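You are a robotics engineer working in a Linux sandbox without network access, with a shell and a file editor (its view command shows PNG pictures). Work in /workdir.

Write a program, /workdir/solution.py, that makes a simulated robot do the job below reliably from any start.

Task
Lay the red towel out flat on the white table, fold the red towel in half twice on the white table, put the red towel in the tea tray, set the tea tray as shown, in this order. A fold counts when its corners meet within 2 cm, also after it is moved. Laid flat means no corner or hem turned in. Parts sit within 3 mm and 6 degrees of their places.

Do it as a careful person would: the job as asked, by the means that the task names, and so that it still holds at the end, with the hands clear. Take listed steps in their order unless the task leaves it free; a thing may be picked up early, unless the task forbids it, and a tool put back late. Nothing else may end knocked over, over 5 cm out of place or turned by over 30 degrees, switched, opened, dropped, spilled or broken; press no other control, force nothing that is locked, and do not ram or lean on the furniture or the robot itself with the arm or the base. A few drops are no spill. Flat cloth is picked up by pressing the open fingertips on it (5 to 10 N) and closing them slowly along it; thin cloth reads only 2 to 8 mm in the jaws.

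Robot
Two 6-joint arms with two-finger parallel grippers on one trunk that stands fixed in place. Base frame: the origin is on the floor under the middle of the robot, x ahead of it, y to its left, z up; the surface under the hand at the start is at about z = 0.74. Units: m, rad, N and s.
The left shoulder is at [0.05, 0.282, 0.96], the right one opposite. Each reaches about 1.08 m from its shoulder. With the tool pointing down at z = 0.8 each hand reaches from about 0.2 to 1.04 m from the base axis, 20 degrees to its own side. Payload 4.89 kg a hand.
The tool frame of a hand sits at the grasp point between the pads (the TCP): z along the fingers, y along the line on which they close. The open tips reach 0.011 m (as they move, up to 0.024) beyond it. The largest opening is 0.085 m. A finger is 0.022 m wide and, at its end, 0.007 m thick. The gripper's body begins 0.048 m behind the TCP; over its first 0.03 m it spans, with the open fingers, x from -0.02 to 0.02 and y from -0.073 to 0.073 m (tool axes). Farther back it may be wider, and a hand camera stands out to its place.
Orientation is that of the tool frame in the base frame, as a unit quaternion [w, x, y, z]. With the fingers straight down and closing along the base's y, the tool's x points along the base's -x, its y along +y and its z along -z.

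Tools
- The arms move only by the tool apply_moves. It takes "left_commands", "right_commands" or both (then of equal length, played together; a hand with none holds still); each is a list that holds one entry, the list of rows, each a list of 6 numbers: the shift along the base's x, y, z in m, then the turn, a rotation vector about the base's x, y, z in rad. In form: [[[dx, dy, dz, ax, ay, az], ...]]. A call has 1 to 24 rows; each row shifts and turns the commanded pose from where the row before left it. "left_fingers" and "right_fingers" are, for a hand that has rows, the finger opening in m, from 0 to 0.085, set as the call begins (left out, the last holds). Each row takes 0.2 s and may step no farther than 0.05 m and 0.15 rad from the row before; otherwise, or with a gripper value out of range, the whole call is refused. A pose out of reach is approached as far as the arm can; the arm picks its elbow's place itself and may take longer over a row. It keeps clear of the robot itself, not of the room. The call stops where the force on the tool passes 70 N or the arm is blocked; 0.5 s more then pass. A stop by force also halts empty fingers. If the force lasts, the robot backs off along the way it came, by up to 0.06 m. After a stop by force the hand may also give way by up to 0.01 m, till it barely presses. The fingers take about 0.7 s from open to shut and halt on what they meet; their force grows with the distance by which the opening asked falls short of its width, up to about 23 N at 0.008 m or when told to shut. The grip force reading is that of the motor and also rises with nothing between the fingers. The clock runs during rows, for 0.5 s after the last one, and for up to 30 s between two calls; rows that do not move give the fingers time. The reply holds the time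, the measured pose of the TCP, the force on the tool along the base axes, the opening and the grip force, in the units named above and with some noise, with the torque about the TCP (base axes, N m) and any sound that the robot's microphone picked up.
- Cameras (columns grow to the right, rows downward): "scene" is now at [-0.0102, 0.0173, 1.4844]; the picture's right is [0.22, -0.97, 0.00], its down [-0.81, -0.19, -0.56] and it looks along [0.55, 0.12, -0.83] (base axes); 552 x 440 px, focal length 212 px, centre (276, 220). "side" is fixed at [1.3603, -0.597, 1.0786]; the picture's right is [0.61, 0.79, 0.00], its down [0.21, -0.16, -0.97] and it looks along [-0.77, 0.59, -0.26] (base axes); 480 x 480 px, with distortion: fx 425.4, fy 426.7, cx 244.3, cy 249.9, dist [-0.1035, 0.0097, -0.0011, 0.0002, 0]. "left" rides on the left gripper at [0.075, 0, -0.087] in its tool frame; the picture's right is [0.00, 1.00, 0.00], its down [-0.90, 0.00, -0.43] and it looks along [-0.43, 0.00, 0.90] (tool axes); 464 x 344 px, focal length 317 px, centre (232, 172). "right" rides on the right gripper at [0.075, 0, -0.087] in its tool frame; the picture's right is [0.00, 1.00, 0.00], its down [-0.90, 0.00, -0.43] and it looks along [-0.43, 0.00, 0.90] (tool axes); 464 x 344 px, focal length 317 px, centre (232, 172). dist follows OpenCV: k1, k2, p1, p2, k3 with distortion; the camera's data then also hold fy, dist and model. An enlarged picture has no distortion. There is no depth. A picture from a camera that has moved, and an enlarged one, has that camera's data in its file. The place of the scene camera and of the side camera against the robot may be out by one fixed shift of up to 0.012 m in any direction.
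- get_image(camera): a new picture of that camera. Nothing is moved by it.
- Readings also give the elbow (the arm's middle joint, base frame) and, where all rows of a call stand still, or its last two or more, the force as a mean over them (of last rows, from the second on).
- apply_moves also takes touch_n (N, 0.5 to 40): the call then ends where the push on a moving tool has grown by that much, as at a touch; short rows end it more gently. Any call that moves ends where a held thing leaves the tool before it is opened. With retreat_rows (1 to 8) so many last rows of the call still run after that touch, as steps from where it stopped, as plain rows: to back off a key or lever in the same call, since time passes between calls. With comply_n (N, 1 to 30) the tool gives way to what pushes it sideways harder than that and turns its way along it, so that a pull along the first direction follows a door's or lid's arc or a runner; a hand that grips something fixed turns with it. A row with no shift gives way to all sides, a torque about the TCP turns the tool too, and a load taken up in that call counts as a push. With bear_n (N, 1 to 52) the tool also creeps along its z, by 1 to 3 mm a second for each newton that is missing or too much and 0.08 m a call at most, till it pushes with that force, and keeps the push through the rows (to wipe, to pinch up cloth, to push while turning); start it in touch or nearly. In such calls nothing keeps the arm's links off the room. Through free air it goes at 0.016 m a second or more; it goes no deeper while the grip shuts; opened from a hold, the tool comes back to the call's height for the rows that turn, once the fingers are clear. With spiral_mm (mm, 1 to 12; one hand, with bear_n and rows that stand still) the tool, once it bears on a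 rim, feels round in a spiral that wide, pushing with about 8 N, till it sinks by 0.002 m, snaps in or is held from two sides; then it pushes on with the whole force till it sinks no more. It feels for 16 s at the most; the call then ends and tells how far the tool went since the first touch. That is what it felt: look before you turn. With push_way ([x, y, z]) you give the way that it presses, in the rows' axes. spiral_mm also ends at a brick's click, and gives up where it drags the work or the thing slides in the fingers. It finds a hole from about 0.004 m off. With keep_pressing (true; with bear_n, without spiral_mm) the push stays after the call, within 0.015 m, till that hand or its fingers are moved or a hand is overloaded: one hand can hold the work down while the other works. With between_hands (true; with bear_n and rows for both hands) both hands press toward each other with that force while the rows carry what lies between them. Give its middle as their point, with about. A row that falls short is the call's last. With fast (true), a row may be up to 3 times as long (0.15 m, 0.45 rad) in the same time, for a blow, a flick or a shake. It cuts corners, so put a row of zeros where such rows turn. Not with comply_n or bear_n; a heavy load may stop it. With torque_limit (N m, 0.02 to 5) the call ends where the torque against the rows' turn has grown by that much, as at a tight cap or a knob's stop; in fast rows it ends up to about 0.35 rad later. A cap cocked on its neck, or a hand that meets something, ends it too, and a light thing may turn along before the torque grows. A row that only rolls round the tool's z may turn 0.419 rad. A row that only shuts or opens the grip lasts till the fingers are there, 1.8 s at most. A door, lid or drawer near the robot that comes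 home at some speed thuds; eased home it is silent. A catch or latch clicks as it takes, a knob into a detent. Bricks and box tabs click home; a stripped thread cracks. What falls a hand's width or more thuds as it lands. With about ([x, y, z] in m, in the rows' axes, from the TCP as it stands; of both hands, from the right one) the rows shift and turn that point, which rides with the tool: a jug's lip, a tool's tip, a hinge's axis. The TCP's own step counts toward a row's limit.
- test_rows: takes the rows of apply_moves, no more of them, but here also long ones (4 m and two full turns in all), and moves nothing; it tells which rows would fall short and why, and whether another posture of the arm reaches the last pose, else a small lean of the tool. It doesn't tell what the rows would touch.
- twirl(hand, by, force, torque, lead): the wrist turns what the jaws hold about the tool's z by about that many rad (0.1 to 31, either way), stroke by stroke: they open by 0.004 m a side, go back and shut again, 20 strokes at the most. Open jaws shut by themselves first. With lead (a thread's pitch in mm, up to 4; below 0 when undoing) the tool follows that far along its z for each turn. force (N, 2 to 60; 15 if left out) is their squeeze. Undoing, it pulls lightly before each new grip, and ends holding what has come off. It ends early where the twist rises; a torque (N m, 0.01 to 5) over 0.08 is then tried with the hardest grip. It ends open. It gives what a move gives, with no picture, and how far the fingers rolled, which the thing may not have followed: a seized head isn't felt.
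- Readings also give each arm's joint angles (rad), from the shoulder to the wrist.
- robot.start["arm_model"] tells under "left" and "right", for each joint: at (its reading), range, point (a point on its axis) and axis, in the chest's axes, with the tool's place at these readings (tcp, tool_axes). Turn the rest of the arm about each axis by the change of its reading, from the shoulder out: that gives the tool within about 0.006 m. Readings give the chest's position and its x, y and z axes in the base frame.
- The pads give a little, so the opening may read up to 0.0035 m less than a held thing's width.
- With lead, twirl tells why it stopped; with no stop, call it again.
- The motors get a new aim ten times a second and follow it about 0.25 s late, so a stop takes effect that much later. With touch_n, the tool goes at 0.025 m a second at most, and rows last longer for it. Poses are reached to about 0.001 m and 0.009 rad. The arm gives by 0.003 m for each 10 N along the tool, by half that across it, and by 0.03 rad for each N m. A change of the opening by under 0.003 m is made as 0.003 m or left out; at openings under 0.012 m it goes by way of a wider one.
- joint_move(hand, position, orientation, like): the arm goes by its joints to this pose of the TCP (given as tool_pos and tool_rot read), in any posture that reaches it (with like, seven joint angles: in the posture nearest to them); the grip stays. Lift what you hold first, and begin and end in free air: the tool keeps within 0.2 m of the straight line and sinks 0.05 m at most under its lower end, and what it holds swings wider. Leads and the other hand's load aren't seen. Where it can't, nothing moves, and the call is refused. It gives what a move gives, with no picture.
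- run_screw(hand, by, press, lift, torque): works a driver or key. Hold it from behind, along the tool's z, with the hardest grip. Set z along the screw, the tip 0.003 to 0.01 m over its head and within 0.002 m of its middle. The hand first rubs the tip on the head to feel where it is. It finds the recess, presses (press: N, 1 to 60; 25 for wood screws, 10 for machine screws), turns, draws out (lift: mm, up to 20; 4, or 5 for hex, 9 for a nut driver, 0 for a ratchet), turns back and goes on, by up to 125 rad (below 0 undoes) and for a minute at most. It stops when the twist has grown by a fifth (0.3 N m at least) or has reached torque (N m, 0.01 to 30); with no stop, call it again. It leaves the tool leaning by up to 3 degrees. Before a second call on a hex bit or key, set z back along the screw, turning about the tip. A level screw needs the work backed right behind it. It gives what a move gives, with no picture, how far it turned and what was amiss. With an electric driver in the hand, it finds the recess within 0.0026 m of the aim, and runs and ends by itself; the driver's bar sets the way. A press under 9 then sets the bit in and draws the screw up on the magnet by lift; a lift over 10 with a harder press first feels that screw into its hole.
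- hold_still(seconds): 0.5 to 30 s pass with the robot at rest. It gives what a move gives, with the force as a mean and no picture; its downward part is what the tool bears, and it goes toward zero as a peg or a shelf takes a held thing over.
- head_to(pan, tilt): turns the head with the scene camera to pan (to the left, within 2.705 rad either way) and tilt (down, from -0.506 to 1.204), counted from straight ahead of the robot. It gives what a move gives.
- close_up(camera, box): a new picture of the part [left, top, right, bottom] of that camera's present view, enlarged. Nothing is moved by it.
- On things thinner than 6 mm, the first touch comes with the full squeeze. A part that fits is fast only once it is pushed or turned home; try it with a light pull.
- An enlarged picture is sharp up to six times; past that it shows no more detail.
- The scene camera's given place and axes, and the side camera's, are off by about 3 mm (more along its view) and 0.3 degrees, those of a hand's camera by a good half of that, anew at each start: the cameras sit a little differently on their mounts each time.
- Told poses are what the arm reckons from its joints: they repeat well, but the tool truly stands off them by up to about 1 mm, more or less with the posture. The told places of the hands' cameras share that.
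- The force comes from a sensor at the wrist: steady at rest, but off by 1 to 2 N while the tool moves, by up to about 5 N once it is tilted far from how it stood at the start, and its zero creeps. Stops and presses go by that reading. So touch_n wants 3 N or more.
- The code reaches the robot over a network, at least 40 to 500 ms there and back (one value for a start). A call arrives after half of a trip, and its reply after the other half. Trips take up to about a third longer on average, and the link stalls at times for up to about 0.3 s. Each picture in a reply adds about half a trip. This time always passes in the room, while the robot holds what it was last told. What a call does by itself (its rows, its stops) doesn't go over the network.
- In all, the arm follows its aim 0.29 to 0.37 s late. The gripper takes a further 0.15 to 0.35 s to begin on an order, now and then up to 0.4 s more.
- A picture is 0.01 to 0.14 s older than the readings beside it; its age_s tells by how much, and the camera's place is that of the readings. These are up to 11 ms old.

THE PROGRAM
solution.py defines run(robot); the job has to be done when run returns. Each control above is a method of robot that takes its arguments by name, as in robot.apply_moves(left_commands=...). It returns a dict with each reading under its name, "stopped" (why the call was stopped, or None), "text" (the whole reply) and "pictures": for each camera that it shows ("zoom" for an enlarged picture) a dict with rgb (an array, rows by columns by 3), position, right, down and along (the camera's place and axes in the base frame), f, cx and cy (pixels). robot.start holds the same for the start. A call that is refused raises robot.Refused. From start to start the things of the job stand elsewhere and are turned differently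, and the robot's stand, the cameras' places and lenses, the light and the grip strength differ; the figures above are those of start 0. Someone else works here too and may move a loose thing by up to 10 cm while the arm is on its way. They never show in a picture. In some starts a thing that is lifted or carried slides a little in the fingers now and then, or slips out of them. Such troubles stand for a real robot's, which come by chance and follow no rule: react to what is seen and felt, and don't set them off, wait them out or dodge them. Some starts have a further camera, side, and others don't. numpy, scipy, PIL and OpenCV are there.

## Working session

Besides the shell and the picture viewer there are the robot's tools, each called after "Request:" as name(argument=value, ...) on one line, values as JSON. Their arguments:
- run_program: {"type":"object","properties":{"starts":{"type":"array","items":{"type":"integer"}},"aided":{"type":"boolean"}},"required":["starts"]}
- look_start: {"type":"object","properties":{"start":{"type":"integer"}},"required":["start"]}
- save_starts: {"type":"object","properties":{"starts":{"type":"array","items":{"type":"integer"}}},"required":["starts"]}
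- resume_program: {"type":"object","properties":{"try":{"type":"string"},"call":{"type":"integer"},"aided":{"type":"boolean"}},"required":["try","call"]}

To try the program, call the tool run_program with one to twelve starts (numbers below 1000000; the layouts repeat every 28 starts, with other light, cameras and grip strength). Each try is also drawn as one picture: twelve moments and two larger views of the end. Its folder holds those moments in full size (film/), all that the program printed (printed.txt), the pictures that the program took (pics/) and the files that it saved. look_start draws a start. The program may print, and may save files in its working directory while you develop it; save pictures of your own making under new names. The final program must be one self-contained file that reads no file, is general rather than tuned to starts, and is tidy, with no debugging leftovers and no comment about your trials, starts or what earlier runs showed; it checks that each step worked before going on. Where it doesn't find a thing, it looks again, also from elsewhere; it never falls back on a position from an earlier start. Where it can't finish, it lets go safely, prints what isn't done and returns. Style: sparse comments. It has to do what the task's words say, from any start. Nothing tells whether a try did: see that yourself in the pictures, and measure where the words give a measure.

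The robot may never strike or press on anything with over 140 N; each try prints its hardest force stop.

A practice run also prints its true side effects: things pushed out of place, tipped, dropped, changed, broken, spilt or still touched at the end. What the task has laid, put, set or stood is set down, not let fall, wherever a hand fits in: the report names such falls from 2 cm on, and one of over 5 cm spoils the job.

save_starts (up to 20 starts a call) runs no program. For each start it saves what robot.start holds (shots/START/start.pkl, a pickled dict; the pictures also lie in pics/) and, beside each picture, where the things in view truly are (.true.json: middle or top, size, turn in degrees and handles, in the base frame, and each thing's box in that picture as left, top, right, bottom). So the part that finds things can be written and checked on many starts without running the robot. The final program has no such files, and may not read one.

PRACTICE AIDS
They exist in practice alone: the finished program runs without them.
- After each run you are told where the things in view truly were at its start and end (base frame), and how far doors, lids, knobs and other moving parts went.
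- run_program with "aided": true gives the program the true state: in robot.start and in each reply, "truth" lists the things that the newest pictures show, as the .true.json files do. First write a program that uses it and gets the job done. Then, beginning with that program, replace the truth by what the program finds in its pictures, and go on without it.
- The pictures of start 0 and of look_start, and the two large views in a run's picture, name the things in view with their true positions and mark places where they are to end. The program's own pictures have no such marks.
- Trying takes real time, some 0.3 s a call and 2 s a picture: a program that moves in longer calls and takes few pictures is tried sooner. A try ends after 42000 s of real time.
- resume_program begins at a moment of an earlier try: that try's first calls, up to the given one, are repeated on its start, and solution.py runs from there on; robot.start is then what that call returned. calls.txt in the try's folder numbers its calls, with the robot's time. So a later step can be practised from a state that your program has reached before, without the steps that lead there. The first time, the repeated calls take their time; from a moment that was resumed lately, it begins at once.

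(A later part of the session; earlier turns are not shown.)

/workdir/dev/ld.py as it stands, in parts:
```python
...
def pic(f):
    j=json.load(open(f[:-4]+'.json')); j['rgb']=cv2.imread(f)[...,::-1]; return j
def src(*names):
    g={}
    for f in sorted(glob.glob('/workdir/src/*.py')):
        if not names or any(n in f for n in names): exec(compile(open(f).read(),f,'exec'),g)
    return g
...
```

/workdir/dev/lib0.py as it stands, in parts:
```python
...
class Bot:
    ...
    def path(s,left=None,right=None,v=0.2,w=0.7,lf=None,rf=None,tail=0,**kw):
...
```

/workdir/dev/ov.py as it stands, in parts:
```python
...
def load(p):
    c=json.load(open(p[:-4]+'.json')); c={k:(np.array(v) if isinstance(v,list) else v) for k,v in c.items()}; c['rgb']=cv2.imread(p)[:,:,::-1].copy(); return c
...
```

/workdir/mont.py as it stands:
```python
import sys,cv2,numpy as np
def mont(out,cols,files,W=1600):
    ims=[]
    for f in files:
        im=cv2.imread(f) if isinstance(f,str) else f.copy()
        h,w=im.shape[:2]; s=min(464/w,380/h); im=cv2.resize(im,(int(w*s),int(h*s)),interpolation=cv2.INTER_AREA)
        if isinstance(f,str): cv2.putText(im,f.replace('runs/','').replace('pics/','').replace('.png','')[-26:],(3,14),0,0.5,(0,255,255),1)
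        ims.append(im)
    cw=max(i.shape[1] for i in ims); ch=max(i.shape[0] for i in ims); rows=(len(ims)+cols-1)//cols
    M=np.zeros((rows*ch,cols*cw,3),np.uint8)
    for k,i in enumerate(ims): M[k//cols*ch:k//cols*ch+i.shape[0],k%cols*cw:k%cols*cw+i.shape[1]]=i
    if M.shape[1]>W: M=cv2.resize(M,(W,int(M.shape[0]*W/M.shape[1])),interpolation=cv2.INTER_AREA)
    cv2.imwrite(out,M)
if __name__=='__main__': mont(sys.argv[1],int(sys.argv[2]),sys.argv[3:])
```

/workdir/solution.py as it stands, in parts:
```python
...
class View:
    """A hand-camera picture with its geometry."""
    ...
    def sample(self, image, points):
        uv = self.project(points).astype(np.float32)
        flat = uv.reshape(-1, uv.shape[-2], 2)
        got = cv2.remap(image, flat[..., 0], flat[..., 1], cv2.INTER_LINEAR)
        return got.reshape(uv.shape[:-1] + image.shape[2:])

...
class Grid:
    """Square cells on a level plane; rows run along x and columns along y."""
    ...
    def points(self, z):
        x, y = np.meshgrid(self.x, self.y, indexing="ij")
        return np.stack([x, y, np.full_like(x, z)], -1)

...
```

```bash
cd /workdir && cat src/e_fold.py; cat mk.sh dev/hook.py dev/r1.py dev/r2.py dev/r3.py dev/mock.py; ls dev runs | head -150
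```

```text
# ---------------------------------------------------------------- folding

JUT = 0.035  # how far the folded towel is pushed over the table's edge


class Folder(Towel):
    def bar(self, middle, angle, half, z, tilt=0.0, right_turn=-np.pi):
        """Poses at the two ends of a crease that runs from the right hand to the left one at an angle."""
        way = heading(angle)
        apart = {"left": 0.3 * max(0.0, -way[0]) + 0.05, "right": 0.05}
        return {hand: eased(hand, pose(middle + SIDE[hand] * half * way, z,
                                       angle + (right_turn if hand == "right" else -np.pi),
                                       -tilt * left_of(way) - SIDE[hand] * apart[hand] * way),
                            X)
                for hand in HANDS}

    def carry_bar(self, steps, speed, **options):
        self.carry({hand: [step[hand] for step in steps] for hand in HANDS}, speed, **options)

    def fold(self, frame, opening, newtons, inset=0.022):
        """Pinch up the line between the middles of the near and far sides, and lay the two halves down as one."""
        arms = self.arms
        near, far = (frame[0] + frame[3]) / 2, (frame[1] + frame[2]) / 2
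        middle, angle, half = (near + far) / 2, bearing(far - near) + np.pi, dist(near, far) / 2 - inset
        length = (dist(frame[0], frame[3]) + dist(frame[1], frame[2])) / 4 - opening / 2
        spots = self.bar(middle, angle, half, CLOTH_Z)
        arms.travel({hand: shifted(p, z=0.1) for hand, p in spots.items()}, 0.9, fingers=opening)
        if len(self.pinch(spots, opening, newtons)) < 2:
            raise Trouble("the crease could not be pinched")
        top = CLOTH_Z + length + 0.03
        end = np.array([self.near + opening / 2, self.mid])
        path = drape(pose(end, CLOTH_Z + 0.013), -X, length, 0.06)
        self.carry_bar([self.bar(middle, angle, half, z) for z in np.linspace(CLOTH_Z + 0.03, top, 3)], 0.12)
        self.carry_bar([self.bar(middle + s * (path[0][:2] - middle), angle + s * (np.pi / 2 - angle), half,
                                 top, 0.35 * s) for s in np.linspace(0.2, 1, 5)], 0.12, rest=4)
        self.carry_bar([self.bar(p[:2], np.pi / 2, half, p[2], tilt)
                        for p, tilt in zip(path, np.linspace(0.35, 0.6, len(path)))], 0.12)
        arms.grip(HANDS, 0.02, 3)
        arms.shift(HANDS, -0.035 * X, 0.05, speed=0.1)

    def slide(self, hand, at, z, by, newtons):
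        arms = self.arms
        spot = pose(at, z - 0.012, -SIDE[hand] * np.pi / 2)
        arms.travel({hand: shifted(spot, z=0.03)}, 0.86, fingers=OPEN)
        arms.move({hand: shifted(spot, z=0.003)}, 0.06)
        arms.grip([hand], OPEN, 4, bear_n=newtons)
        count = int(np.ceil(np.linalg.norm(by) / 0.008))
        arms.play({hand: [[*(by / count), 0, 0, 0, 0]] * count}, bear_n=newtons)
        log('slide', _f(arms.pose(hand)), _f(arms.force(hand)))
        zoom(self,[*(at+by),0.745],36,'slid')
        arms.shift([hand], z=0.08)

    def put_in(self, frame, middle, angle, floor):
        """Take the jutting end by its faces and lay the towel in the tray, whose long way is at an angle."""
        arms = self.arms
        x = (frame[0][0] + frame[1][0]) / 2
        jaws = pose((x, self.edge - 0.004), TABLE_Z + 0.003, 0.0, (0, 1.4))
        arms.move({"right": [pose((x, self.edge - 0.1), 0.9, 0.0, (0, 0.8)), shifted(jaws, -0.08 * Y)]}, fingers=0.07)
        arms.move({"right": jaws}, 0.08)
        zoom(self,[x,self.edge,0.745],30,'at')
        arms.grip(["right"], 0.0, 5)
        zoom(self,[x,self.edge,0.745],30,'shut'); peek(self,'shut')
        self.holding(["right"])
        length, way = LONG / 2 - JUT, heading(angle)
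        top = floor + length + 0.05
        self.carry({"right": [pose((x, self.edge + out), TABLE_Z + up, 0.0, (0, lean)) for out, up, lean in
                              ((0.0, 0.03, 1.3), (0.03, 0.1, 1.0), (0.09, 0.17, 0.5), (0.14, top - TABLE_Z, 0.0))]}, 0.12)
        zoom(self,[x,self.edge+0.14,0.88],60,'hang'); peek(self,'hang')
        path = drape(pose(middle + (LONG / 4 - JUT) * way, floor + 0.014, angle + np.pi / 2), way, length, 0.04)
        self.carry({"right": shifted(path[0], z=top - path[0][2])}, 0.15, rest=4)
        zoom(self,[0.26,-0.138,0.88],80,'hang2'); peek(self,'hang2')
        self.carry({"right": [p + pose((0, 0), 0, lean=-tilt * way)
                              for p, tilt in zip(path, np.linspace(0.0, 0.7, len(path)))]}, 0.1)
        zoom(self,[0.44,-0.138,0.76],45,'laid'); peek(self,'laid')
        arms.grip(["right"], 0.022, 3)
        arms.shift(["right"], 0.05 * way, 0.055, speed=0.08)
#!/bin/bash
# mk.sh [dev run file]: build solution.py
if [ -n "$1" ]; then cat src/*.py dev/hook.py "$@" > solution.py; else cat src/*.py > solution.py; fi
python3 -m py_compile solution.py && python3 -m pyflakes solution.py 2>/dev/null | head


# ======== development hook
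import time as _t, pickle as _pk, functools as _ft, traceback as _tb
_LOG=open('log.txt','w'); _T0=_t.time(); _S={'n':0,'truth':None,'calls':0,'depth':0}
def log(*a): print('[%4d c%d t%d]'%(_t.time()-_T0,_S['calls'],_S.get('time',0)),*a,file=_LOG,flush=True)
def _f(v):
    if isinstance(v,Corner): return 'C(%.3f,%.3f in%.2f a%d)'%(*v.at,bearing(v.inward),np.degrees(v.angle))
    if isinstance(v,Outline): return 'O(%.3f)'%(v.area/0.135)
    if isinstance(v,dict): return '{'+', '.join('%s:%s'%(str(k)[0],_f(x)) for k,x in v.items())+'}'
    if isinstance(v,np.ndarray): return str(np.round(v,3).tolist()) if v.size<13 else 'arr'
    if isinstance(v,(list,tuple)): return '['+', '.join(_f(x) for x in v)+']'
    if isinstance(v,float): return '%.4g'%v
    return str(v)[:60]
def _towel():
    for t in _S['truth'] or []:
        if t['name']=='red towel': return t
def _tt(t):
    c=np.array(t['own_corners']); d=np.linalg.norm(c-np.roll(c,-1,0),axis=1)
    return 'TRUE %s sides %s top %s open %s'%(t['own_corners'],(d*1000).astype(int).tolist(),t['top_z'],t['lies_open'])
_call=Arms.call
def _c(self,tool,**a):
    r=_call(self,tool,**a); _S['calls']+=1; _S['time']=self.now['time']; _S['arms']=self
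    if r.get('truth'): _S['truth']=r['truth']
    if r.get('stopped') and 'as much as was asked' not in r['stopped']: log('   stop:',r['stopped'][:110])
    return r
Arms.call=_c
def _wrap(cls,name,args=True,truth=False,width=False,side=False):
    f=getattr(cls,name)
    @_ft.wraps(f)
    def w(self,*a,**k):
        if args: log('>',name,*[_f(x) for x in a])
        try: r=f(self,*a,**k)
        except Trouble as e:
            log('!',name,e); raise
        arms=_S.get('arms')
        if side and SIDECAM and 'side' in arms.robot.start.get('pictures',{'side':1}):
            try: arms.call('get_image',camera='side')
            except Trouble: pass
        t=_towel()
        if r is not None or truth or width:
            log('<',name,_f(r) if r is not None else '', 'w %.4f %.4f'%(arms.width('left'),arms.width('right')) if width else '', _tt(t) if truth and t else '')
        return r
    setattr(cls,name,w)
SIDECAM=False
_oi=Outline.__init__
def _o(self,*a,**k):
    _oi(self,*a,**k)
    P=TOP.points(CLOTH_Z)[::2,::2]; im=np.zeros(P.shape,np.uint8)
    for v in self.views:
        s=v.sees(P); im[s]=np.clip(v.sample(v.rgb,P)[s][:,::-1],0,255)
    im[tuple((self.cells//2).T)]=(0,255,0)
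    c=lambda p:tuple(int(round(a)) for a in ((np.array(p[:2])-TOP.low)/TOP.step/2)[::-1])
    t=_towel()
    for i,m in enumerate(t['own_corners'] if t else []): cv2.circle(im,c(m),3,[(0,0,0),(255,0,0),(255,0,255),(0,200,255)][i],-1)
    x0=0.22 if self.middle[0]<0.6 else 0.6
    (a,b),(d,e)=c((x0,-0.38)),c((x0+0.5,0.28)); im=np.ascontiguousarray(im[b:e,a:d][::-1,::-1])
    cv2.putText(im,'c%d v%d %.2f/%s ch%.2f'%(_S['calls'],len(self.views),self.area/0.135,t and t['lies_open'],self.changed),(3,14),0,0.45,(0,255,255),1)
    _S['n']+=1; cv2.imwrite('o_%03d_%s.png'%(_S['n'],len(self.views)),im)
Outline.__init__=_o
for _n in ('survey','inspect','left_view'): _wrap(Towel,_n,args=False,truth=True)
for _n in ('open_out','lay_by_far_hem','lay_by_near_hem','let_go'): _wrap(Towel,_n)
_wrap(Towel,'pinch',width=True); _wrap(Towel,'stretch',args=False,truth=True,side=True,width=True)
_wrap(Towel,'best_hem',args=False)
_ff=Towel.flat_frame
def _ff2(self,shape):
    r=_ff(self,shape); fr=shape.frame()
    log('FLAT' if r is not None else 'notflat','sides',_f(np.linalg.norm(fr-np.roll(fr,-1,0),axis=1)),'dents',_f(shape.dents(fr)*1000//1))
    return r
Towel.flat_frame=_ff2
def peek(t,label='',side=True):
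    a=t.arms
    if side and 'side' in SIDES: a.call('get_image',camera='side')
    else: a.call('get_image',camera='right')
    w=_towel()
    if w:
        c=np.array(w['own_corners']); D=np.linalg.norm(c[:,None]-c[None],axis=2)
        log('PEEK',label,'w %.4f %.4f'%(a.width('left'),a.width('right')),w['own_corners'],'top',w['top_z'],'d03 %d d12 %d d01 %d d23 %d d02 %d d13 %d'%tuple(1000*D[i,j] for i,j in((0,3),(1,2),(0,1),(2,3),(0,2),(1,3))))
SIDES=['side']
if 'Folder' in globals():
    _cb=Folder.carry_bar
    def _cb2(self,*a,**k):
        _cb(self,*a,**k)
        if SIDECAM: peek(self,'bar')
    Folder.carry_bar=_cb2
def zoom(t,p,half,name):
    a=t.arms; v=View(a.call('get_image',camera='side')['pictures']['side']); u=v.project(np.array([p]))[0]
    r=a.call('close_up',camera='side',box=[int(u[0]-half),int(u[1]-half),int(u[0]+half),int(u[1]+half)])
    _S['n']+=1; cv2.imwrite('z_%03d_%s.png'%(_S['n'],name),cv2.resize(np.asarray(r['pictures']['zoom']['rgb'])[...,::-1],(250,250),interpolation=cv2.INTER_AREA))
ROUNDS=4; SIDECAM=False; BACK=0.01
def run(robot):
    global NEAR_HEM,BACK
    k=int(np.asarray(robot.start['pictures']['scene']['rgb']).sum())
    NEAR_HEM=[Pinch(0.042,0.037,0.22,-np.pi/4),Pinch(0.05,0.041,0.25,-np.pi/4),Pinch(0.038,0.033,0.15,-np.pi/4)][k%3]
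    BACK=[0.0,0.012][k//3%2]; log('PARAM',k%3,BACK)
    arms=Arms(robot); t=Towel(arms)
    ff=Towel.flat_frame
    Towel.flat_frame=lambda s,o:(ff(s,o),None)[1]
    try: t.lay_flat()
    except Trouble as e: log('END',e)
    t.flat_frame(t.inspect(t.survey()))
ROUNDS=4; SIDECAM=True
def run(robot):
    arms=Arms(robot); t=Folder(arms); t.mid=-0.039
    try:
        fr=t.inspect(t.survey()).frame(); log('frame',_f(fr))
        t.fold(fr,0.042,8)
        fr=t.inspect(t.survey()).frame(); log('frame',_f(fr)); peek(t,'one')
        t.fold(fr,0.075,5)
        fr=t.inspect(t.survey()).frame(); log('frame',_f(fr)); peek(t,'two')
    except Trouble as e: log('END',e); peek(t)
ROUNDS=4; SIDECAM=False
def run(robot):
    arms=Arms(robot); t=Folder(arms); t.mid=-0.039; t.edge=-0.281
    def see():
        arms.travel({'left':t.park(),'right':pose((0.70,-0.2),0.97)},0.9,rest=1)
        fr=Outline([arms.look('right')]).frame(); log('frame',_f(fr)); peek(t,'seen'); return fr
    try:
        fr=see()
        t.slide('right',(fr[0]+fr[1])/2+0.07*Y,0.746,-0.055*Y,3); fr=see()
        t.slide('left',(fr[2]+fr[3])/2+0.025*Y,0.74,-0.065*Y,2); fr=see()
        t.slide('right',(fr[0]+fr[1])/2+0.07*Y,0.746,(t.edge-JUT-(fr[0][1]+fr[1][1])/2)*Y,3); fr=see()
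        t.put_in(fr,np.array([0.395,-0.138]),0.0,0.746)
        peek(t,'in'); zoom(t,[0.40,-0.138,0.76],55,'off')
        arms.travel({'left':t.park(),'right':pose((0.33,-0.138),0.97)},0.9,fingers=OPEN); peek(t,'in',False)
        cv2.imwrite('z_999_top.png',cv2.resize(arms.look('right').rgb[:300,90:390,::-1],(250,250)))
    except Trouble as e: log('END',e); peek(t)
import numpy as np, cv2, pickle, os, sys, runpy
from scipy.spatial.transform import Rotation as Rot
class Mock:
    class Refused(Exception): pass
    def __init__(s,rect=(0.68,0.98,-0.265,0.185)):
        s.start=pickle.load(open('/workdir/shots/0/start.pkl','rb')); s.rect=rect; s.t=0
        s.p={h:np.array(s.start[h+'_tool_pos']) for h in('left','right')}
        s.R={h:Rot.from_quat(np.roll(s.start[h+'_tool_rot'],-1)) for h in s.p}; s.w={h:0.085 for h in s.p}; s.yaw={h:0. for h in s.p}; s.held=0.003
    def st(s):
        d={'time':s.t,'stopped':None,'text':''}
        for h in s.p:
            d.update({h+'_tool_pos':s.p[h].tolist(),h+'_tool_rot':np.roll(s.R[h].as_quat(),1).tolist(),h+'_grip_width':max(s.w[h],s.held),h+'_contact_force':[0,0,0],h+'_grasp_force':20,h+'_joint angles':[0,0,0,0,0,0,s.yaw[h]*(1 if h=='left' else -1)]})
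        return d
    def apply_moves(s,**a):
        n=set()
        for h in s.p:
            if h+'_commands' in a:
                rows=np.array(a[h+'_commands'][0]); n.add(len(rows)); assert 0<len(rows)<=24
                assert np.linalg.norm(rows[:,:3],axis=1).max()<=0.05 and np.linalg.norm(rows[:,3:],axis=1).max()<=0.15,rows
                if 'touch_n' in a: rows=rows[:max(1,len(rows)//4)]
                for r in rows: s.p[h]=s.p[h]+r[:3]; s.yaw[h]-=r[3:]@s.R[h].as_matrix()[:,2]; s.R[h]=Rot.from_rotvec(r[3:])*s.R[h]
                s.w[h]=a.get(h+'_fingers',s.w[h]); assert 0<=s.w[h]<=0.085
        assert len(n)==1; s.t+=0.2*n.pop()+0.6
        d=s.st()
        if 'touch_n' in a: d['stopped']='touch'
        return d
    def hold_still(s,seconds): s.t+=seconds; return s.st()
    def get_image(s,camera):
        if camera not in s.p: return {'pictures':{}}
        R=s.R[camera].as_matrix(); o=s.p[camera]+R@[0.075,0,-0.087]; A=np.array([[0,1,0],[-.903,0,-.43],[-.43,0,.903]])@R.T
        v,u=np.mgrid[0:688,0:928]/2+.25; d=np.stack([(u-232)/317,(v-172)/317,np.ones_like(u)],-1)@A; P=o+d*((0.742-o[2])/d[...,2:])
        im=np.full(P.shape,200.); im[P[...,1]<-0.28]=(190,140,80); x0,x1,y0,y1=s.rect
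        m=(P[...,0]>x0)&(P[...,0]<x1)&(P[...,1]>y0)&(P[...,1]<y1); im[m]=(190,70,70)
        im[m&((P[...,0]-x0-0.003)%0.048<0.006)]=220
        return {'pictures':{camera:dict(rgb=cv2.resize(im,(464,344),interpolation=cv2.INTER_AREA).astype(np.uint8),position=o,right=A[0],down=A[1],along=A[2],f=317,cx=232,cy=172)}}
if __name__=='__main__':
    os.makedirs('/tmp/mock',exist_ok=True); os.chdir('/tmp/mock'); os.system('rm -f *.png')
    g=runpy.run_path('/workdir/solution.py')
    if len(sys.argv)>1: globals().update(g); exec(sys.argv[1])
    else: g['run'](Mock())
    print(open('log.txt').read()[-1500:])
dev:
crop.py
e1.py
e10.py
e11.py
e12.py
e13.py
e14.py
e2.py
e3.py
e4.py
e5.py
e6.py
e7.py
e8.py
e9.py
hook.py
kin.py
ld.py
lib0.py
mock.py
ov.py
r1.py
r2.py
r3.py
r4.py
reach.py
t.py
zc.py

runs:
003_start0
004_start9
005_start0
006_start0
007_start0
008_start0
009_start0
010_start0
011_start0
012_start0
013_start0
014_start0
015_start0
016_start0
017_start0
018_start0
019_start0
020_start0
021_start0
022_start0
023_start0
024_start0
025_start0
026_start0
027_start0
028_start0
029_start0
030_start0
030_start14
030_start19
030_start2
030_start3
030_start5
031_start0
031_start2
031_start3
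031_start5
032_start0
032_start2
032_start3
033_start0
033_start2
033_start3
034_start0
034_start1
034_start10
034_start13
034_start2
034_start4
034_start5
034_start6
034_start8
035_start0
035_start1
035_start10
035_start2
035_start3
035_start4
035_start5
035_start6
035_start7
035_start8
036_start8
037_start8
038_start8
039_start8
040_start8
041_start8
042_start8
043_start8
044_start8
045_start8
```

```bash
cd /workdir && cat dev/ld.py dev/zc.py lg.py om.sh sv.sh zm.sh dev/r4.py; ls shots; ls shots/0 shots/0/pics; cat shots/0/pics/000_scene.true.json | python3 -c "
import json,sys
d=json.load(sys.stdin)
for t in (d if isinstance(d,list) else d.get('things',d)): print(t)"
```

```text
import json,glob,cv2,numpy as np,sys
sys.path.insert(0,'/workdir')
from mont import mont
def pic(f):
    j=json.load(open(f[:-4]+'.json')); j['rgb']=cv2.imread(f)[...,::-1]; return j
def src(*names):
    g={}
    for f in sorted(glob.glob('/workdir/src/*.py')):
        if not names or any(n in f for n in names): exec(compile(open(f).read(),f,'exec'),g)
    return g
def truth(n):
    T={}
    for f in glob.glob('/workdir/shots/%d/pics/*.true.json'%(n%28)):
        j=json.load(open(f)); j=j['things'] if isinstance(j,dict) else j
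        for t in j: T[t['name']+str(t.get('centre'))]=t
    return list(T.values())
def draw(g,o,box=None,marks=(),label=''):
    TOP=g['TOP']; P=TOP.points(0.742); im=np.zeros(P.shape,np.uint8)
    for v in o.views:
        s=v.sees(P); im[s]=np.clip(v.sample(v.rgb,P)[s][:,::-1],0,255)
    im[tuple(o.cells.T)]=(0,255,0)
    c=lambda p:tuple(int(round(a)) for a in ((np.array(p[:2])-TOP.low)/TOP.step)[::-1])
    for k in o.corners():
        cv2.line(im,c(k.at),c(k.at+0.028*k.inward),(255,0,0),2); cv2.putText(im,'%d'%np.degrees(k.angle),c(k.at),0,0.5,(255,0,0),1)
    for m in marks: cv2.circle(im,c(m),4,(0,0,0),1)
    (a,b),(d,e)=c(box[0] if box else (0.62,-0.35)),c(box[1] if box else (1.1,0.27))
    im=np.ascontiguousarray(im[b:e,a:d][::-1,::-1]); cv2.putText(im,label,(3,16),0,0.6,(0,255,255),2)
    return im
import sys,glob,json,re; sys.path.insert(0,'/workdir/dev')
from ld import *
g=src(); globals().update(g)
def patch(f,c,half=0.05,step=0.0004,z=0.742):
    v=View(pic(f)); G=Grid((c[0]-half,c[1]-half),(c[0]+half,c[1]+half),step); P=G.points(z)
    im=np.clip(v.sample(v.rgb,P),0,255).astype(np.uint8)[::-1,::-1,::-1].copy(); return im
if __name__=='__main__':
    ims=[]
    for a in sys.argv[1:]:
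        f,x,y=a.split(','); im=patch(f,(float(x),float(y))); cv2.putText(im,re.sub(r'runs/|pics/|start|\.png','',f),(2,12),0,0.4,(255,0,0),1); ims.append(im[:250,:250])
    while len(ims)%4: ims.append(ims[0]*0)
    cv2.imwrite('v/m1.png',np.vstack([np.hstack(ims[i:i+4]) for i in range(0,len(ims),4)]))
import sys,re
for f in sys.argv[1:]:
    print('##',f)
    for l in open(f if f.endswith('txt') else f+'/log.txt'):
        if re.search(r'> pinch|> take|stop: stopped in row \d+ \(\w+ hand\): (the push|touch)|! (open_out|lay_by_hem)',l): continue
        l=re.sub(r'^\[ *\d+ ','[',l).replace(', ',',').replace('; the commanded pose is now the measured one','').replace('0.','.').replace('  ',' ')
        l=re.sub(r',\.74[0-4]\]',']',l)
        print(l.rstrip()[:230])
#!/bin/bash
# om.sh cols files... : montage of small outline drawings
python3 - "$@" <<'PY'
import sys,cv2,numpy as np,re
cols=int(sys.argv[1]); ims=[]
for f in sys.argv[2:]:
    im=cv2.imread(f)
    if im.shape[0]>260: s=250/im.shape[0]; im=cv2.resize(im,None,fx=s,fy=s,interpolation=cv2.INTER_AREA)
    b=np.zeros((250,336,3),np.uint8); im=im[:250,:336]; b[:im.shape[0],:im.shape[1]]=im
    cv2.putText(b,re.sub(r'runs/|pics/|start|\.png','',f),(3,244),0,0.45,(0,255,255),1); ims.append(b)
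while len(ims)%cols: ims.append(np.zeros_like(ims[0]))
cv2.imwrite('v/m1.png',np.vstack([np.hstack(ims[i:i+cols]) for i in range(0,len(ims),cols)]))
PY
#!/bin/bash
# sv.sh run nside nright : montage of the last side and right pictures
python3 - "$@" <<'PY'
import glob,cv2,numpy as np,sys
r=sys.argv[1]; n=int(sys.argv[2]); m=int(sys.argv[3])
f=(sorted(glob.glob('/workdir/runs/%s/pics/*side.png'%r))[-n:] if n else [])+(sorted(glob.glob('/workdir/runs/%s/pics/*right.png'%r))[-m:] if m else [])
ims=[cv2.imread(x) for x in f]
ims=[cv2.resize(i[100:,:] if i.shape[0]==480 else i,(400,310)) for i in ims]
while len(ims)%3: ims.append(ims[0]*0)
cv2.imwrite('/workdir/v/m1.png',np.vstack([np.hstack(ims[i:i+3]) for i in range(0,len(ims),3)]))
PY
#!/bin/bash
python3 - "$@" <<'PY'
import glob,cv2,numpy as np,sys
ims=[]
for r in sys.argv[1:]:
  for f in sorted(glob.glob('/workdir/runs/%s/z_*.png'%r)):
    im=cv2.imread(f); cv2.putText(im,f.split('_')[-1][:-4],(3,14),0,0.5,(255,0,0),1); ims.append(im)
while len(ims)%5: ims.append(ims[0]*0)
cv2.imwrite('/workdir/v/m1.png',np.vstack([np.hstack(ims[i:i+5]) for i in range(0,len(ims),5)]))
PY
ROUNDS=4; SIDECAM=False
def run(robot):
    arms=Arms(robot); t=Folder(arms); t.mid=-0.039
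    frame=np.array([[.694,-.151],[.842,-.154],[.846,.07],[.698,.08]])
    Z=lambda n:(zoom(t,[0.73,-0.14,0.765],24,n),peek(t,n))
    Z('start')
    opening, bite, inset = 0.06, 0.044, 0.028
    start = bearing(frame[3] - frame[0])
    half, inward = dist(frame[0], frame[3]) / 2 - inset, -left_of(heading(start))
    spot = (frame[0] + frame[3]) / 2 + bite * inward
    spots = t.bar(spot - opening / 2 * inward, start, half, CLOTH_Z, 0.1, 0.0)
    arms.travel({hand: shifted(p, z=0.1) for hand, p in spots.items()}, 0.9, fingers=opening)
    arms.move(spots, 0.1)
    arms.grip(HANDS, opening, 4, bear_n=4); Z('down')
    widths = np.linspace(opening, 0.006, 6)
    for wide, narrow, dt in zip(widths, widths[1:],(0.03,0.07,0.12,0.14,0.14)):
        step = [*((wide - narrow) / 2 * inward - dt*0.022*inward), 0.0, 0.0, -dt, 0.0]
        arms.play({hand: [step, [0.0] * 6, [0.0] * 6] for hand in HANDS}, narrow * (narrow > 0.01), bear_n=4); Z('w%d'%(narrow*1000))
    arms.shift(HANDS,z=0.02); Z('up')
    arms.shift(HANDS,z=0.17,speed=0.12,rest=3); peek(t,'hang'); zoom(t,[0.73,-0.14,0.88],55,'hang')
0
1
10
11
12
13
14
15
16
17
18
19
2
20
21
22
23
24
25
26
27
28
29
3
30
31
32
33
34
35
4
5
56
57
58
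59
6
7
8
9
shots/0:
pics
start.pkl

shots/0/pics:
000_left.json
000_left.png
000_left.true.json
000_right.json
000_right.png
000_right.true.json
000_scene.json
000_scene.png
000_scene.true.json
000_side.json
000_side.png
000_side.true.json
{'name': 'red towel', 'centre': [0.93, -0.049, 0.768], 'corners': [[0.776, -0.079, 0.751], [0.772, -0.105, 0.743], [1.036, -0.049, 0.741], [0.984, 0.007, 0.753]], 'top_z': 0.814, 'own_corners': [[0.955, -0.044, 0.741], [1.036, -0.049, 0.741], [0.87, -0.022, 0.755], [0.772, -0.105, 0.743]], 'lies_open': 0.17, 'box': [314, 136, 342, 177]}
{'name': 'white table', 'top': [0.87, 0.085, 0.74], 'size': [1.32, 0.72], 'yaw': 0.0}
{'name': 'tea tray', 'top': [0.395, -0.138, 0.744], 'size': [0.28, 0.194], 'yaw': 0.0}
{'name': 'glass holder', 'centre': [0.287, 0.107, 0.755], 'size': [0.048, 0.048, 0.03], 'yaw': 26.0, 'tilt': 0, 'foot_top_z': [0.74, 0.77], 'box': [262, 250, 275, 266]}
{'name': 'gold-rimmed tea glass', 'centre': [0.281, 0.184, 0.78], 'size': [0.05, 0.048, 0.08], 'yaw': -85.0, 'tilt': 0, 'foot_top_z': [0.74, 0.82], 'box': [238, 241, 253, 261]}
{'name': 'glass holder', 'centre': [0.367, 0.111, 0.755], 'size': [0.048, 0.048, 0.03], 'yaw': -7.0, 'tilt': 0, 'foot_top_z': [0.74, 0.77], 'box': [266, 232, 279, 246]}
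{'name': 'gold-rimmed tea glass', 'centre': [0.378, 0.196, 0.78], 'size': [0.05, 0.048, 0.08], 'yaw': -30.0, 'tilt': 0, 'foot_top_z': [0.74, 0.82], 'box': [244, 218, 257, 238]}
{'name': 'glass holder', 'centre': [0.515, 0.098, 0.755], 'size': [0.048, 0.048, 0.03], 'yaw': 3.0, 'tilt': 0, 'foot_top_z': [0.74, 0.77], 'box': [278, 203, 289, 216]}
{'name': 'gold-rimmed tea glass', 'centre': [0.469, 0.184, 0.78], 'size': [0.05, 0.048, 0.08], 'yaw': 67.0, 'tilt': 0, 'foot_top_z': [0.74, 0.82], 'box': [254, 200, 267, 220]}
{'name': 'sugar shaker', 'centre': [0.591, 0.19, 0.772], 'size': [0.056, 0.056, 0.064], 'yaw': -4.0, 'tilt': 0, 'foot_top_z': [0.74, 0.804], 'box': [261, 184, 273, 199]}
{'name': 'tea tray leaflet', 'centre': [0.44, 0.344, 0.873], 'size': [0.42, 0.193, 0.265], 'yaw': 0.0, 'tilt': 0, 'foot_top_z': [0.74, 1.005], 'box': [156, 128, 258, 266]}
{'name': 'tea tray', 'centre': [0.395, -0.095, 0.752], 'size': [0.29, 0.29, 0.024], 'yaw': 0.0, 'tilt': 0, 'foot_top_z': [0.74, 0.764], 'box': [282, 207, 366, 290]}
{'name': 'upholstery button', 'centre': [0.52, 0.5, 0.806], 'size': [0.028, 0.028, 0.012], 'yaw': 90.0, 'tilt': 0, 'foot_top_z': [0.8, 0.812]}
{'name': 'button press lever', 'centre': [0.375, 0.582, 1.125], 'handles': [[0.391, 0.582, 1.194]], 'moves': 'turns', 'axis': [0.0, 1.0, 0.0], 'pivot': [0.34, 0.582, 0.975], 'now': -0.0, 'shut_open': [0.0, 80.0], 'box': [120, 165, 127, 186]}
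{'name': 'upholstery button', 'centre': [0.52, 0.545, 0.806], 'size': [0.028, 0.028, 0.012], 'yaw': 90.0, 'tilt': 0, 'foot_top_z': [0.8, 0.812]}
{'name': 'button press ram', 'centre': [0.36, 0.55, 0.896], 'moves': 'slides', 'axis': [0.0, 0.0, -1.0], 'now': 0.0, 'shut_open': [0.0, 0.042], 'box': [148, 193, 158, 204]}
```

View /workdir/start0/pics/000_scene.png

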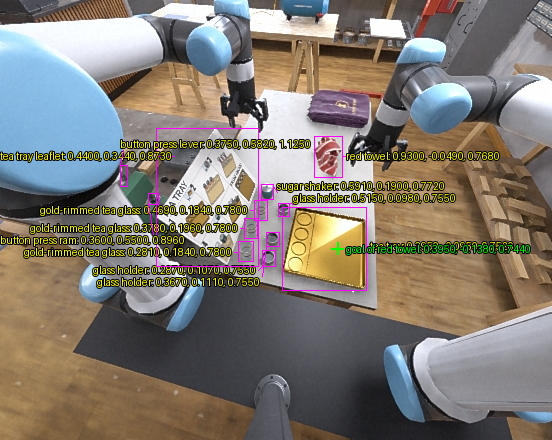

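```bash
cd /workdir && ls runs/030_start0 runs/030_start0/pics; cat runs/045_start8/calls.txt | tail -12
```

```text
runs/030_start0:
calls.txt
film
film.png
log.txt
p_001.pkl
p_002.pkl
p_003.pkl
p_004.pkl
p_005.pkl
p_006.pkl
p_007.pkl
p_008.pkl
pics
printed.txt
solution.py

runs/030_start0/pics:
000_left.json
000_left.png
000_right.json
000_right.png
000_scene.json
000_scene.png
000_side.json
000_side.png
002_right.json
002_right.png
006_right.json
006_right.png
008_right.json
008_right.png
012_right.json
012_right.png
014_right.json
014_right.png
017_right.json
017_right.png
019_right.json
019_right.png
021_right.json
021_right.png
153 308.8 s apply_moves
154 308.8 s get_image
155 308.9 s close_up
156 309.1 s get_image
157 310.9 s apply_moves
158 312.6 s apply_moves
159 312.7 s get_image
160 312.8 s get_image
161 312.9 s close_up
162 316.9 s apply_moves
163 317.0 s get_image
164 317.1 s get_image
```

```bash
cd /workdir && python3 - <<'E'
import cv2,numpy as np
ims=[cv2.imread('runs/030_start0/pics/%03d_right.png'%k) for k in (6,8,12,14,17,19)]
cv2.imwrite('v/m1.png',np.vstack([np.hstack(ims[:3]),np.hstack(ims[3:])]))
E
ls v | head -50; ls
```

```text
m1.png
m2.png
__pycache__
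dev
last.sh
lg.py
mk.sh
mont.py
om.sh
pics
runs
shots
solution.py
src
start0
summ.py
sv.sh
v
zm.sh
```

View /workdir/v/m1.png

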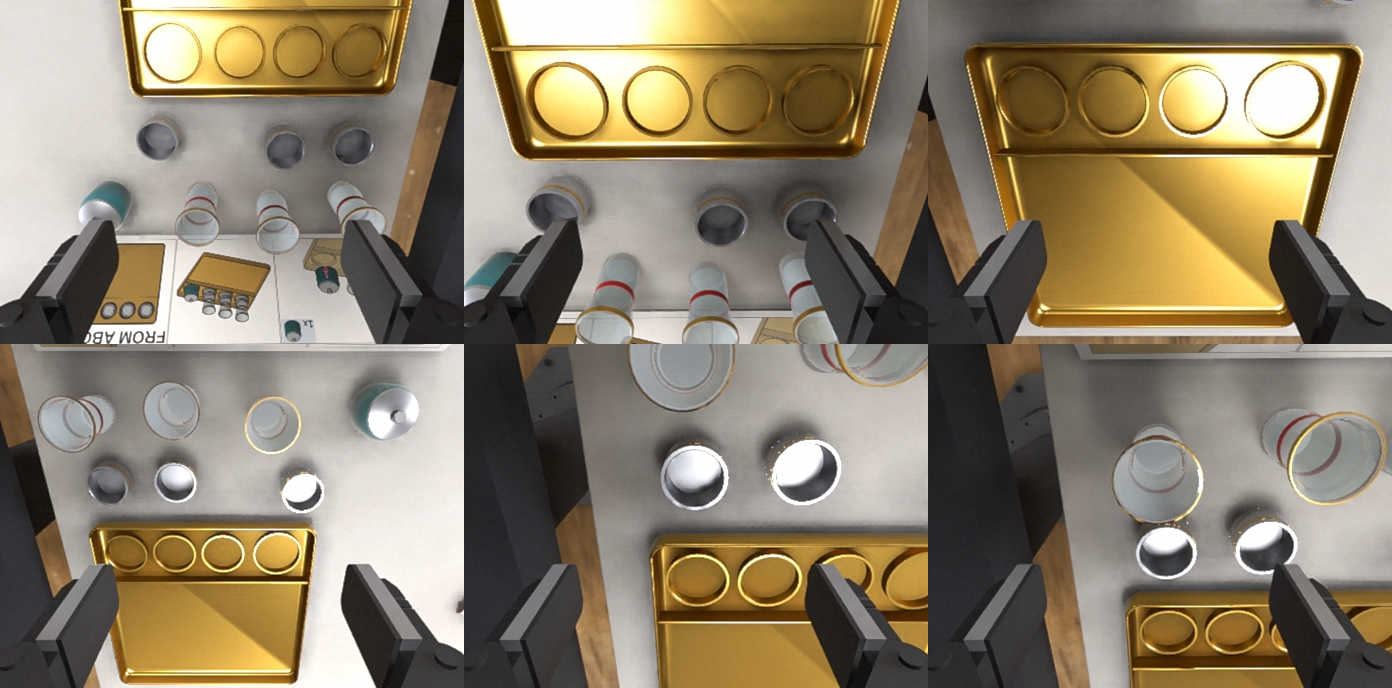

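```bash
cd /workdir && tail -40 runs/030_start0/solution.py; cat runs/030_start0/log.txt | cut -c1-200 | head -20; python3 - <<'E'
import sys; sys.path.insert(0,'dev')
from ld import *
g=src(); globals().update(g)
ims=[]
for k in (8,12):
    v=View(pic('runs/030_start0/pics/%03d_right.png'%k)); print(v.origin)
    G=Grid((0.23,-0.07),(0.56,0.07),0.00025); P=G.points(0.748)
    ims.append(np.clip(v.sample(v.rgb,P),0,255).astype(np.uint8).transpose(1,0,2)[::-1,:,::-1])
cv2.imwrite('v/m1.png',np.vstack(ims))
E
```

```text
        log(tag,'t',s.st['time'],h,s.st[h+'_tool_pos'],'F',s.st[h+'_contact_force'],'w',s.st[h+'_grip_width'],'g',s.st[h+'_grasp_force'])
    def pic(s,c,show=True):
        st=s.r.get_image(camera=c); s.see(st,show)
        s.n=getattr(s,'n',0)+1; pickle.dump((st['pictures'][c],st.get('truth')),open('p_%03d.pkl'%s.n,'wb'))
        return st['pictures'][c]
    def pinch(s,T,w=0.045,N=6,z=0.77):
        f={h[0]+'f':w for h in T}
        s.path(**{h:[([*p[:2],0.83],R),[*p[:2],z]] for h,(p,R) in T.items()},**f)
        s.grip({h:w for h in T},5,bear_n=N)
        for h in T: s.show(h,'bear')
        s.grip({h:0.0 for h in T},4,bear_n=N)
        for h in T: s.show(h,'shut')
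        if min(s.st[h+'_grasp_force'] for h in T)<12:
            s.grip({h:0.0 for h in T},2)
            for h in T: s.show(h,'again')
    def top(s,x=0.74,y=-0.05):
        s.path(left=[s.pos('left')*[1,1,0]+[0,0,max(0.87,s.pos('left')[2])],([0.6,0.27,1.12],ori(0))],right=[s.pos('right')*[1,1,0]+[0,0,max(0.87,s.pos('right')[2])],([x,y,1.10],ori(0,-0.1))],v=0.25,w=0.74)
        s.grip({'right':0.085},2)
        return s.pic('right')
    def zoom(s,c,P,half=40):
        cam=s.r.start['pictures'].get(c) if c=='side' and 'pictures' in s.r.start else None
        cam=dict(position=np.array([1.3603,-0.597,1.0786]),right=np.array([0.6082,0.7938,0]),down=np.array([0.2062,-0.158,-0.9657]),along=np.array([-0.7665,0.5873,-0.2598]),f=425,cx=244,cy=250)
        d=np.array(P)-cam['position']; z=d@cam['along']; u=cam['cx']+cam['f']*(d@cam['right'])/z; v=cam['cy']+cam['f']*(d@cam['down'])/z
        u=np.clip(u,half,480-half); v=np.clip(v,half,480-half)
        s.see(s.r.close_up(camera='side',box=[int(u-half),int(v-half),int(u+half),int(v+half)]))
def run(robot):
    b=Bot(robot)
    b.go(left=([0.6,0.25,1.12],ori(0)),right=([0.72,-0.08,1.12],ori(0)),v=0.25)
    b.pic('right')
    b.go(left=([0.85,0.25,1.1],ori(0,0.3)),right=([0.45,-0.1,1.03],ori(0.8)),v=0.25)
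    b.go(right=([0.43,0.05,1.03],ori(1.57)),v=0.25,tail=1); b.pic('right')
    b.go(right=([0.39,0.02,0.92],ori(1.57)),v=0.25,tail=1); b.pic('right')
    b.path(right=[([0.39,-0.03,0.92],ori(0)),([0.39,-0.01,0.92],ori(-1.57))],v=0.25,tail=1); b.pic('right')
    b.go(right=([0.43,0.16,1.03],ori(-1.57)),v=0.25,tail=1); b.pic('right')
    T=pickle.load(open('p_%03d.pkl'%b.n,'rb'))[1]
    for n in ('holder','tea glass','shaker'):
        t=[t for t in T if n in t['name']]
        if t:
            c=t[0]['centre']; b.go(right=([c[0],min(c[1],0.17),0.90],ori(-1.57)),v=0.25,tail=1); b.pic('right')
    log('done',b.st['time'])
[   2]    towel [[0.955, -0.044, 0.741], [1.036, -0.049, 0.741], [0.87, -0.022, 0.755], [0.772, -0.105, 0.743]] 0.814 0.17 {}
[   6]    towel [[0.955, -0.044, 0.741], [1.036, -0.049, 0.741], [0.87, -0.022, 0.755], [0.772, -0.105, 0.743]] 0.814 0.17 {}
[   8]    towel [[0.955, -0.044, 0.741], [1.036, -0.049, 0.741], [0.87, -0.022, 0.755], [0.772, -0.105, 0.743]] 0.814 0.17 {}
[  14]    towel [[0.955, -0.044, 0.741], [1.036, -0.049, 0.741], [0.87, -0.022, 0.755], [0.772, -0.105, 0.743]] 0.814 0.17 {}
[  16]    towel [[0.955, -0.044, 0.741], [1.036, -0.049, 0.741], [0.87, -0.022, 0.755], [0.772, -0.105, 0.743]] 0.814 0.17 {}
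[  18]    towel [[0.955, -0.044, 0.741], [1.036, -0.049, 0.741], [0.87, -0.022, 0.755], [0.772, -0.105, 0.743]] 0.814 0.17 {}
[  20]    towel [[0.955, -0.044, 0.741], [1.036, -0.049, 0.741], [0.87, -0.022, 0.755], [0.772, -0.105, 0.743]] 0.814 0.17 {}
[  22]    towel [[0.955, -0.044, 0.741], [1.036, -0.049, 0.741], [0.87, -0.022, 0.755], [0.772, -0.105, 0.743]] 0.814 0.17 {}
[  22] done 24.0
[ 0.3888 -0.0558  1.0072]
[0.3904 0.0659 1.0062]
```

View /workdir/v/m1.png

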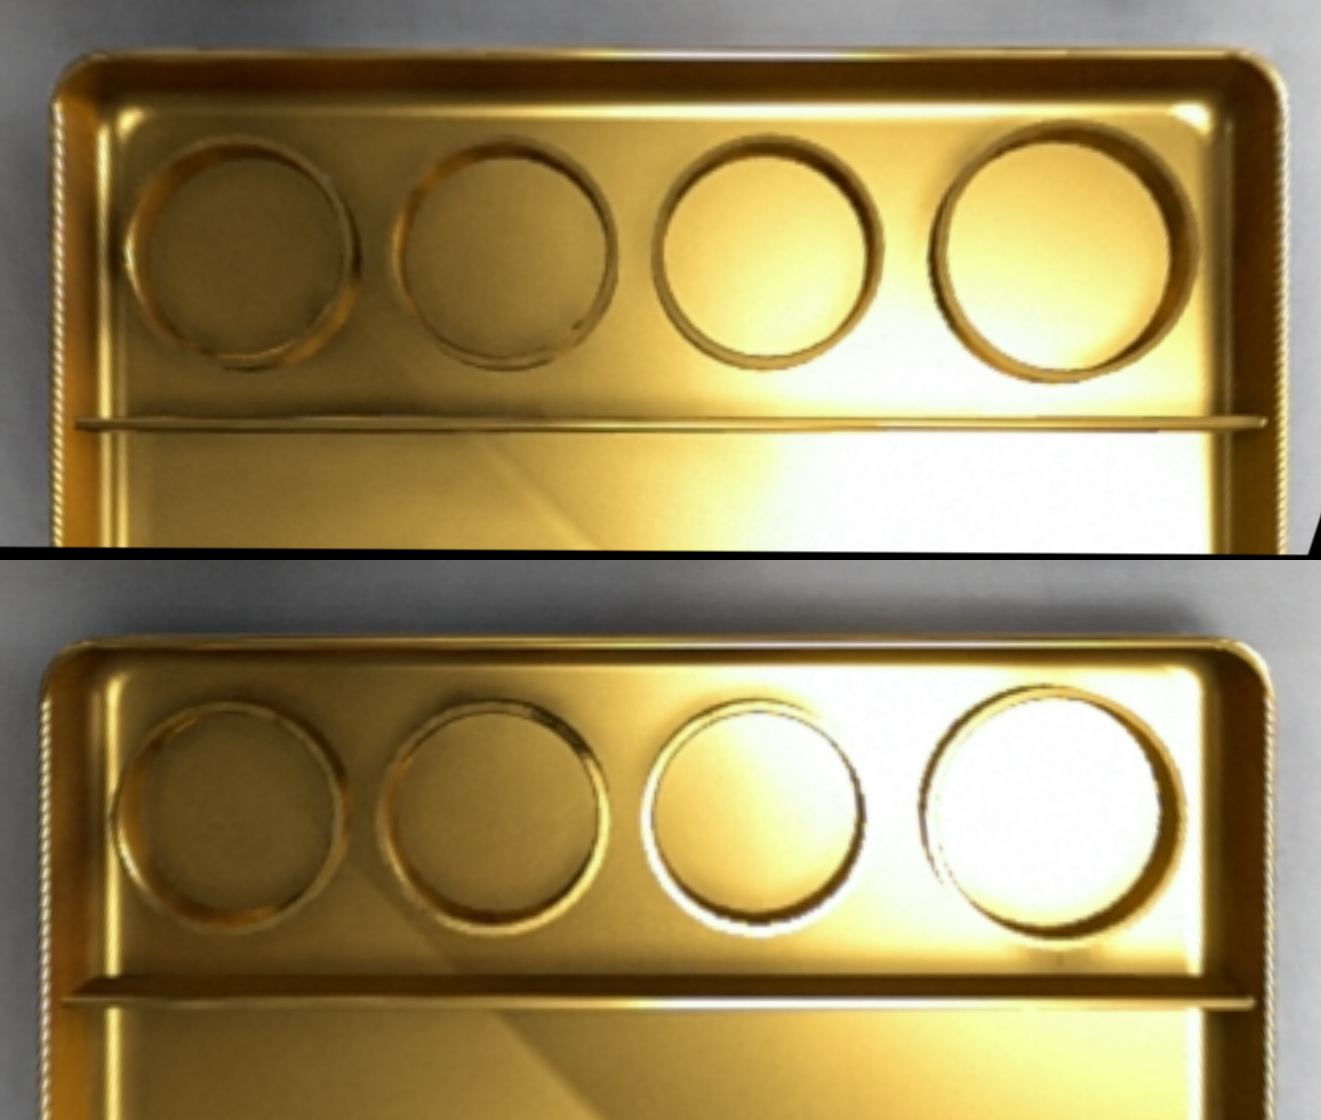

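```bash
cd /workdir && python3 - <<'E'
import sys; sys.path.insert(0,'dev')
from ld import *
g=src(); globals().update(g)
ims=[]
for s in (0,2,3,5,14,19):
    v=View(pic('runs/030_start%d/pics/014_right.png'%s))
    r,gg,b=np.moveaxis(cv2.GaussianBlur(v.rgb,(0,0),0.7),2,0)
    gold=((gg-b)>0.3*gg+4)&(gg>0.45*r)
    im=np.clip(v.rgb,0,255).astype(np.uint8)[...,::-1].copy()
    ims.append(im)
cv2.imwrite('v/m1.png',np.vstack([np.hstack(ims[:3]),np.hstack(ims[3:])]))
E
```

```text
Traceback (most recent call last):
  File "<stdin>", line 6, in <module>
  File "/workdir/dev/ld.py", line 5, in pic
    j=json.load(open(f[:-4]+'.json')); j['rgb']=cv2.imread(f)[...,::-1]; return j
                ~~~~^^^^^^^^^^^^^^^^
FileNotFoundError: [Errno 2] No such file or directory: 'runs/030_start2/pics/014_right.json'
```

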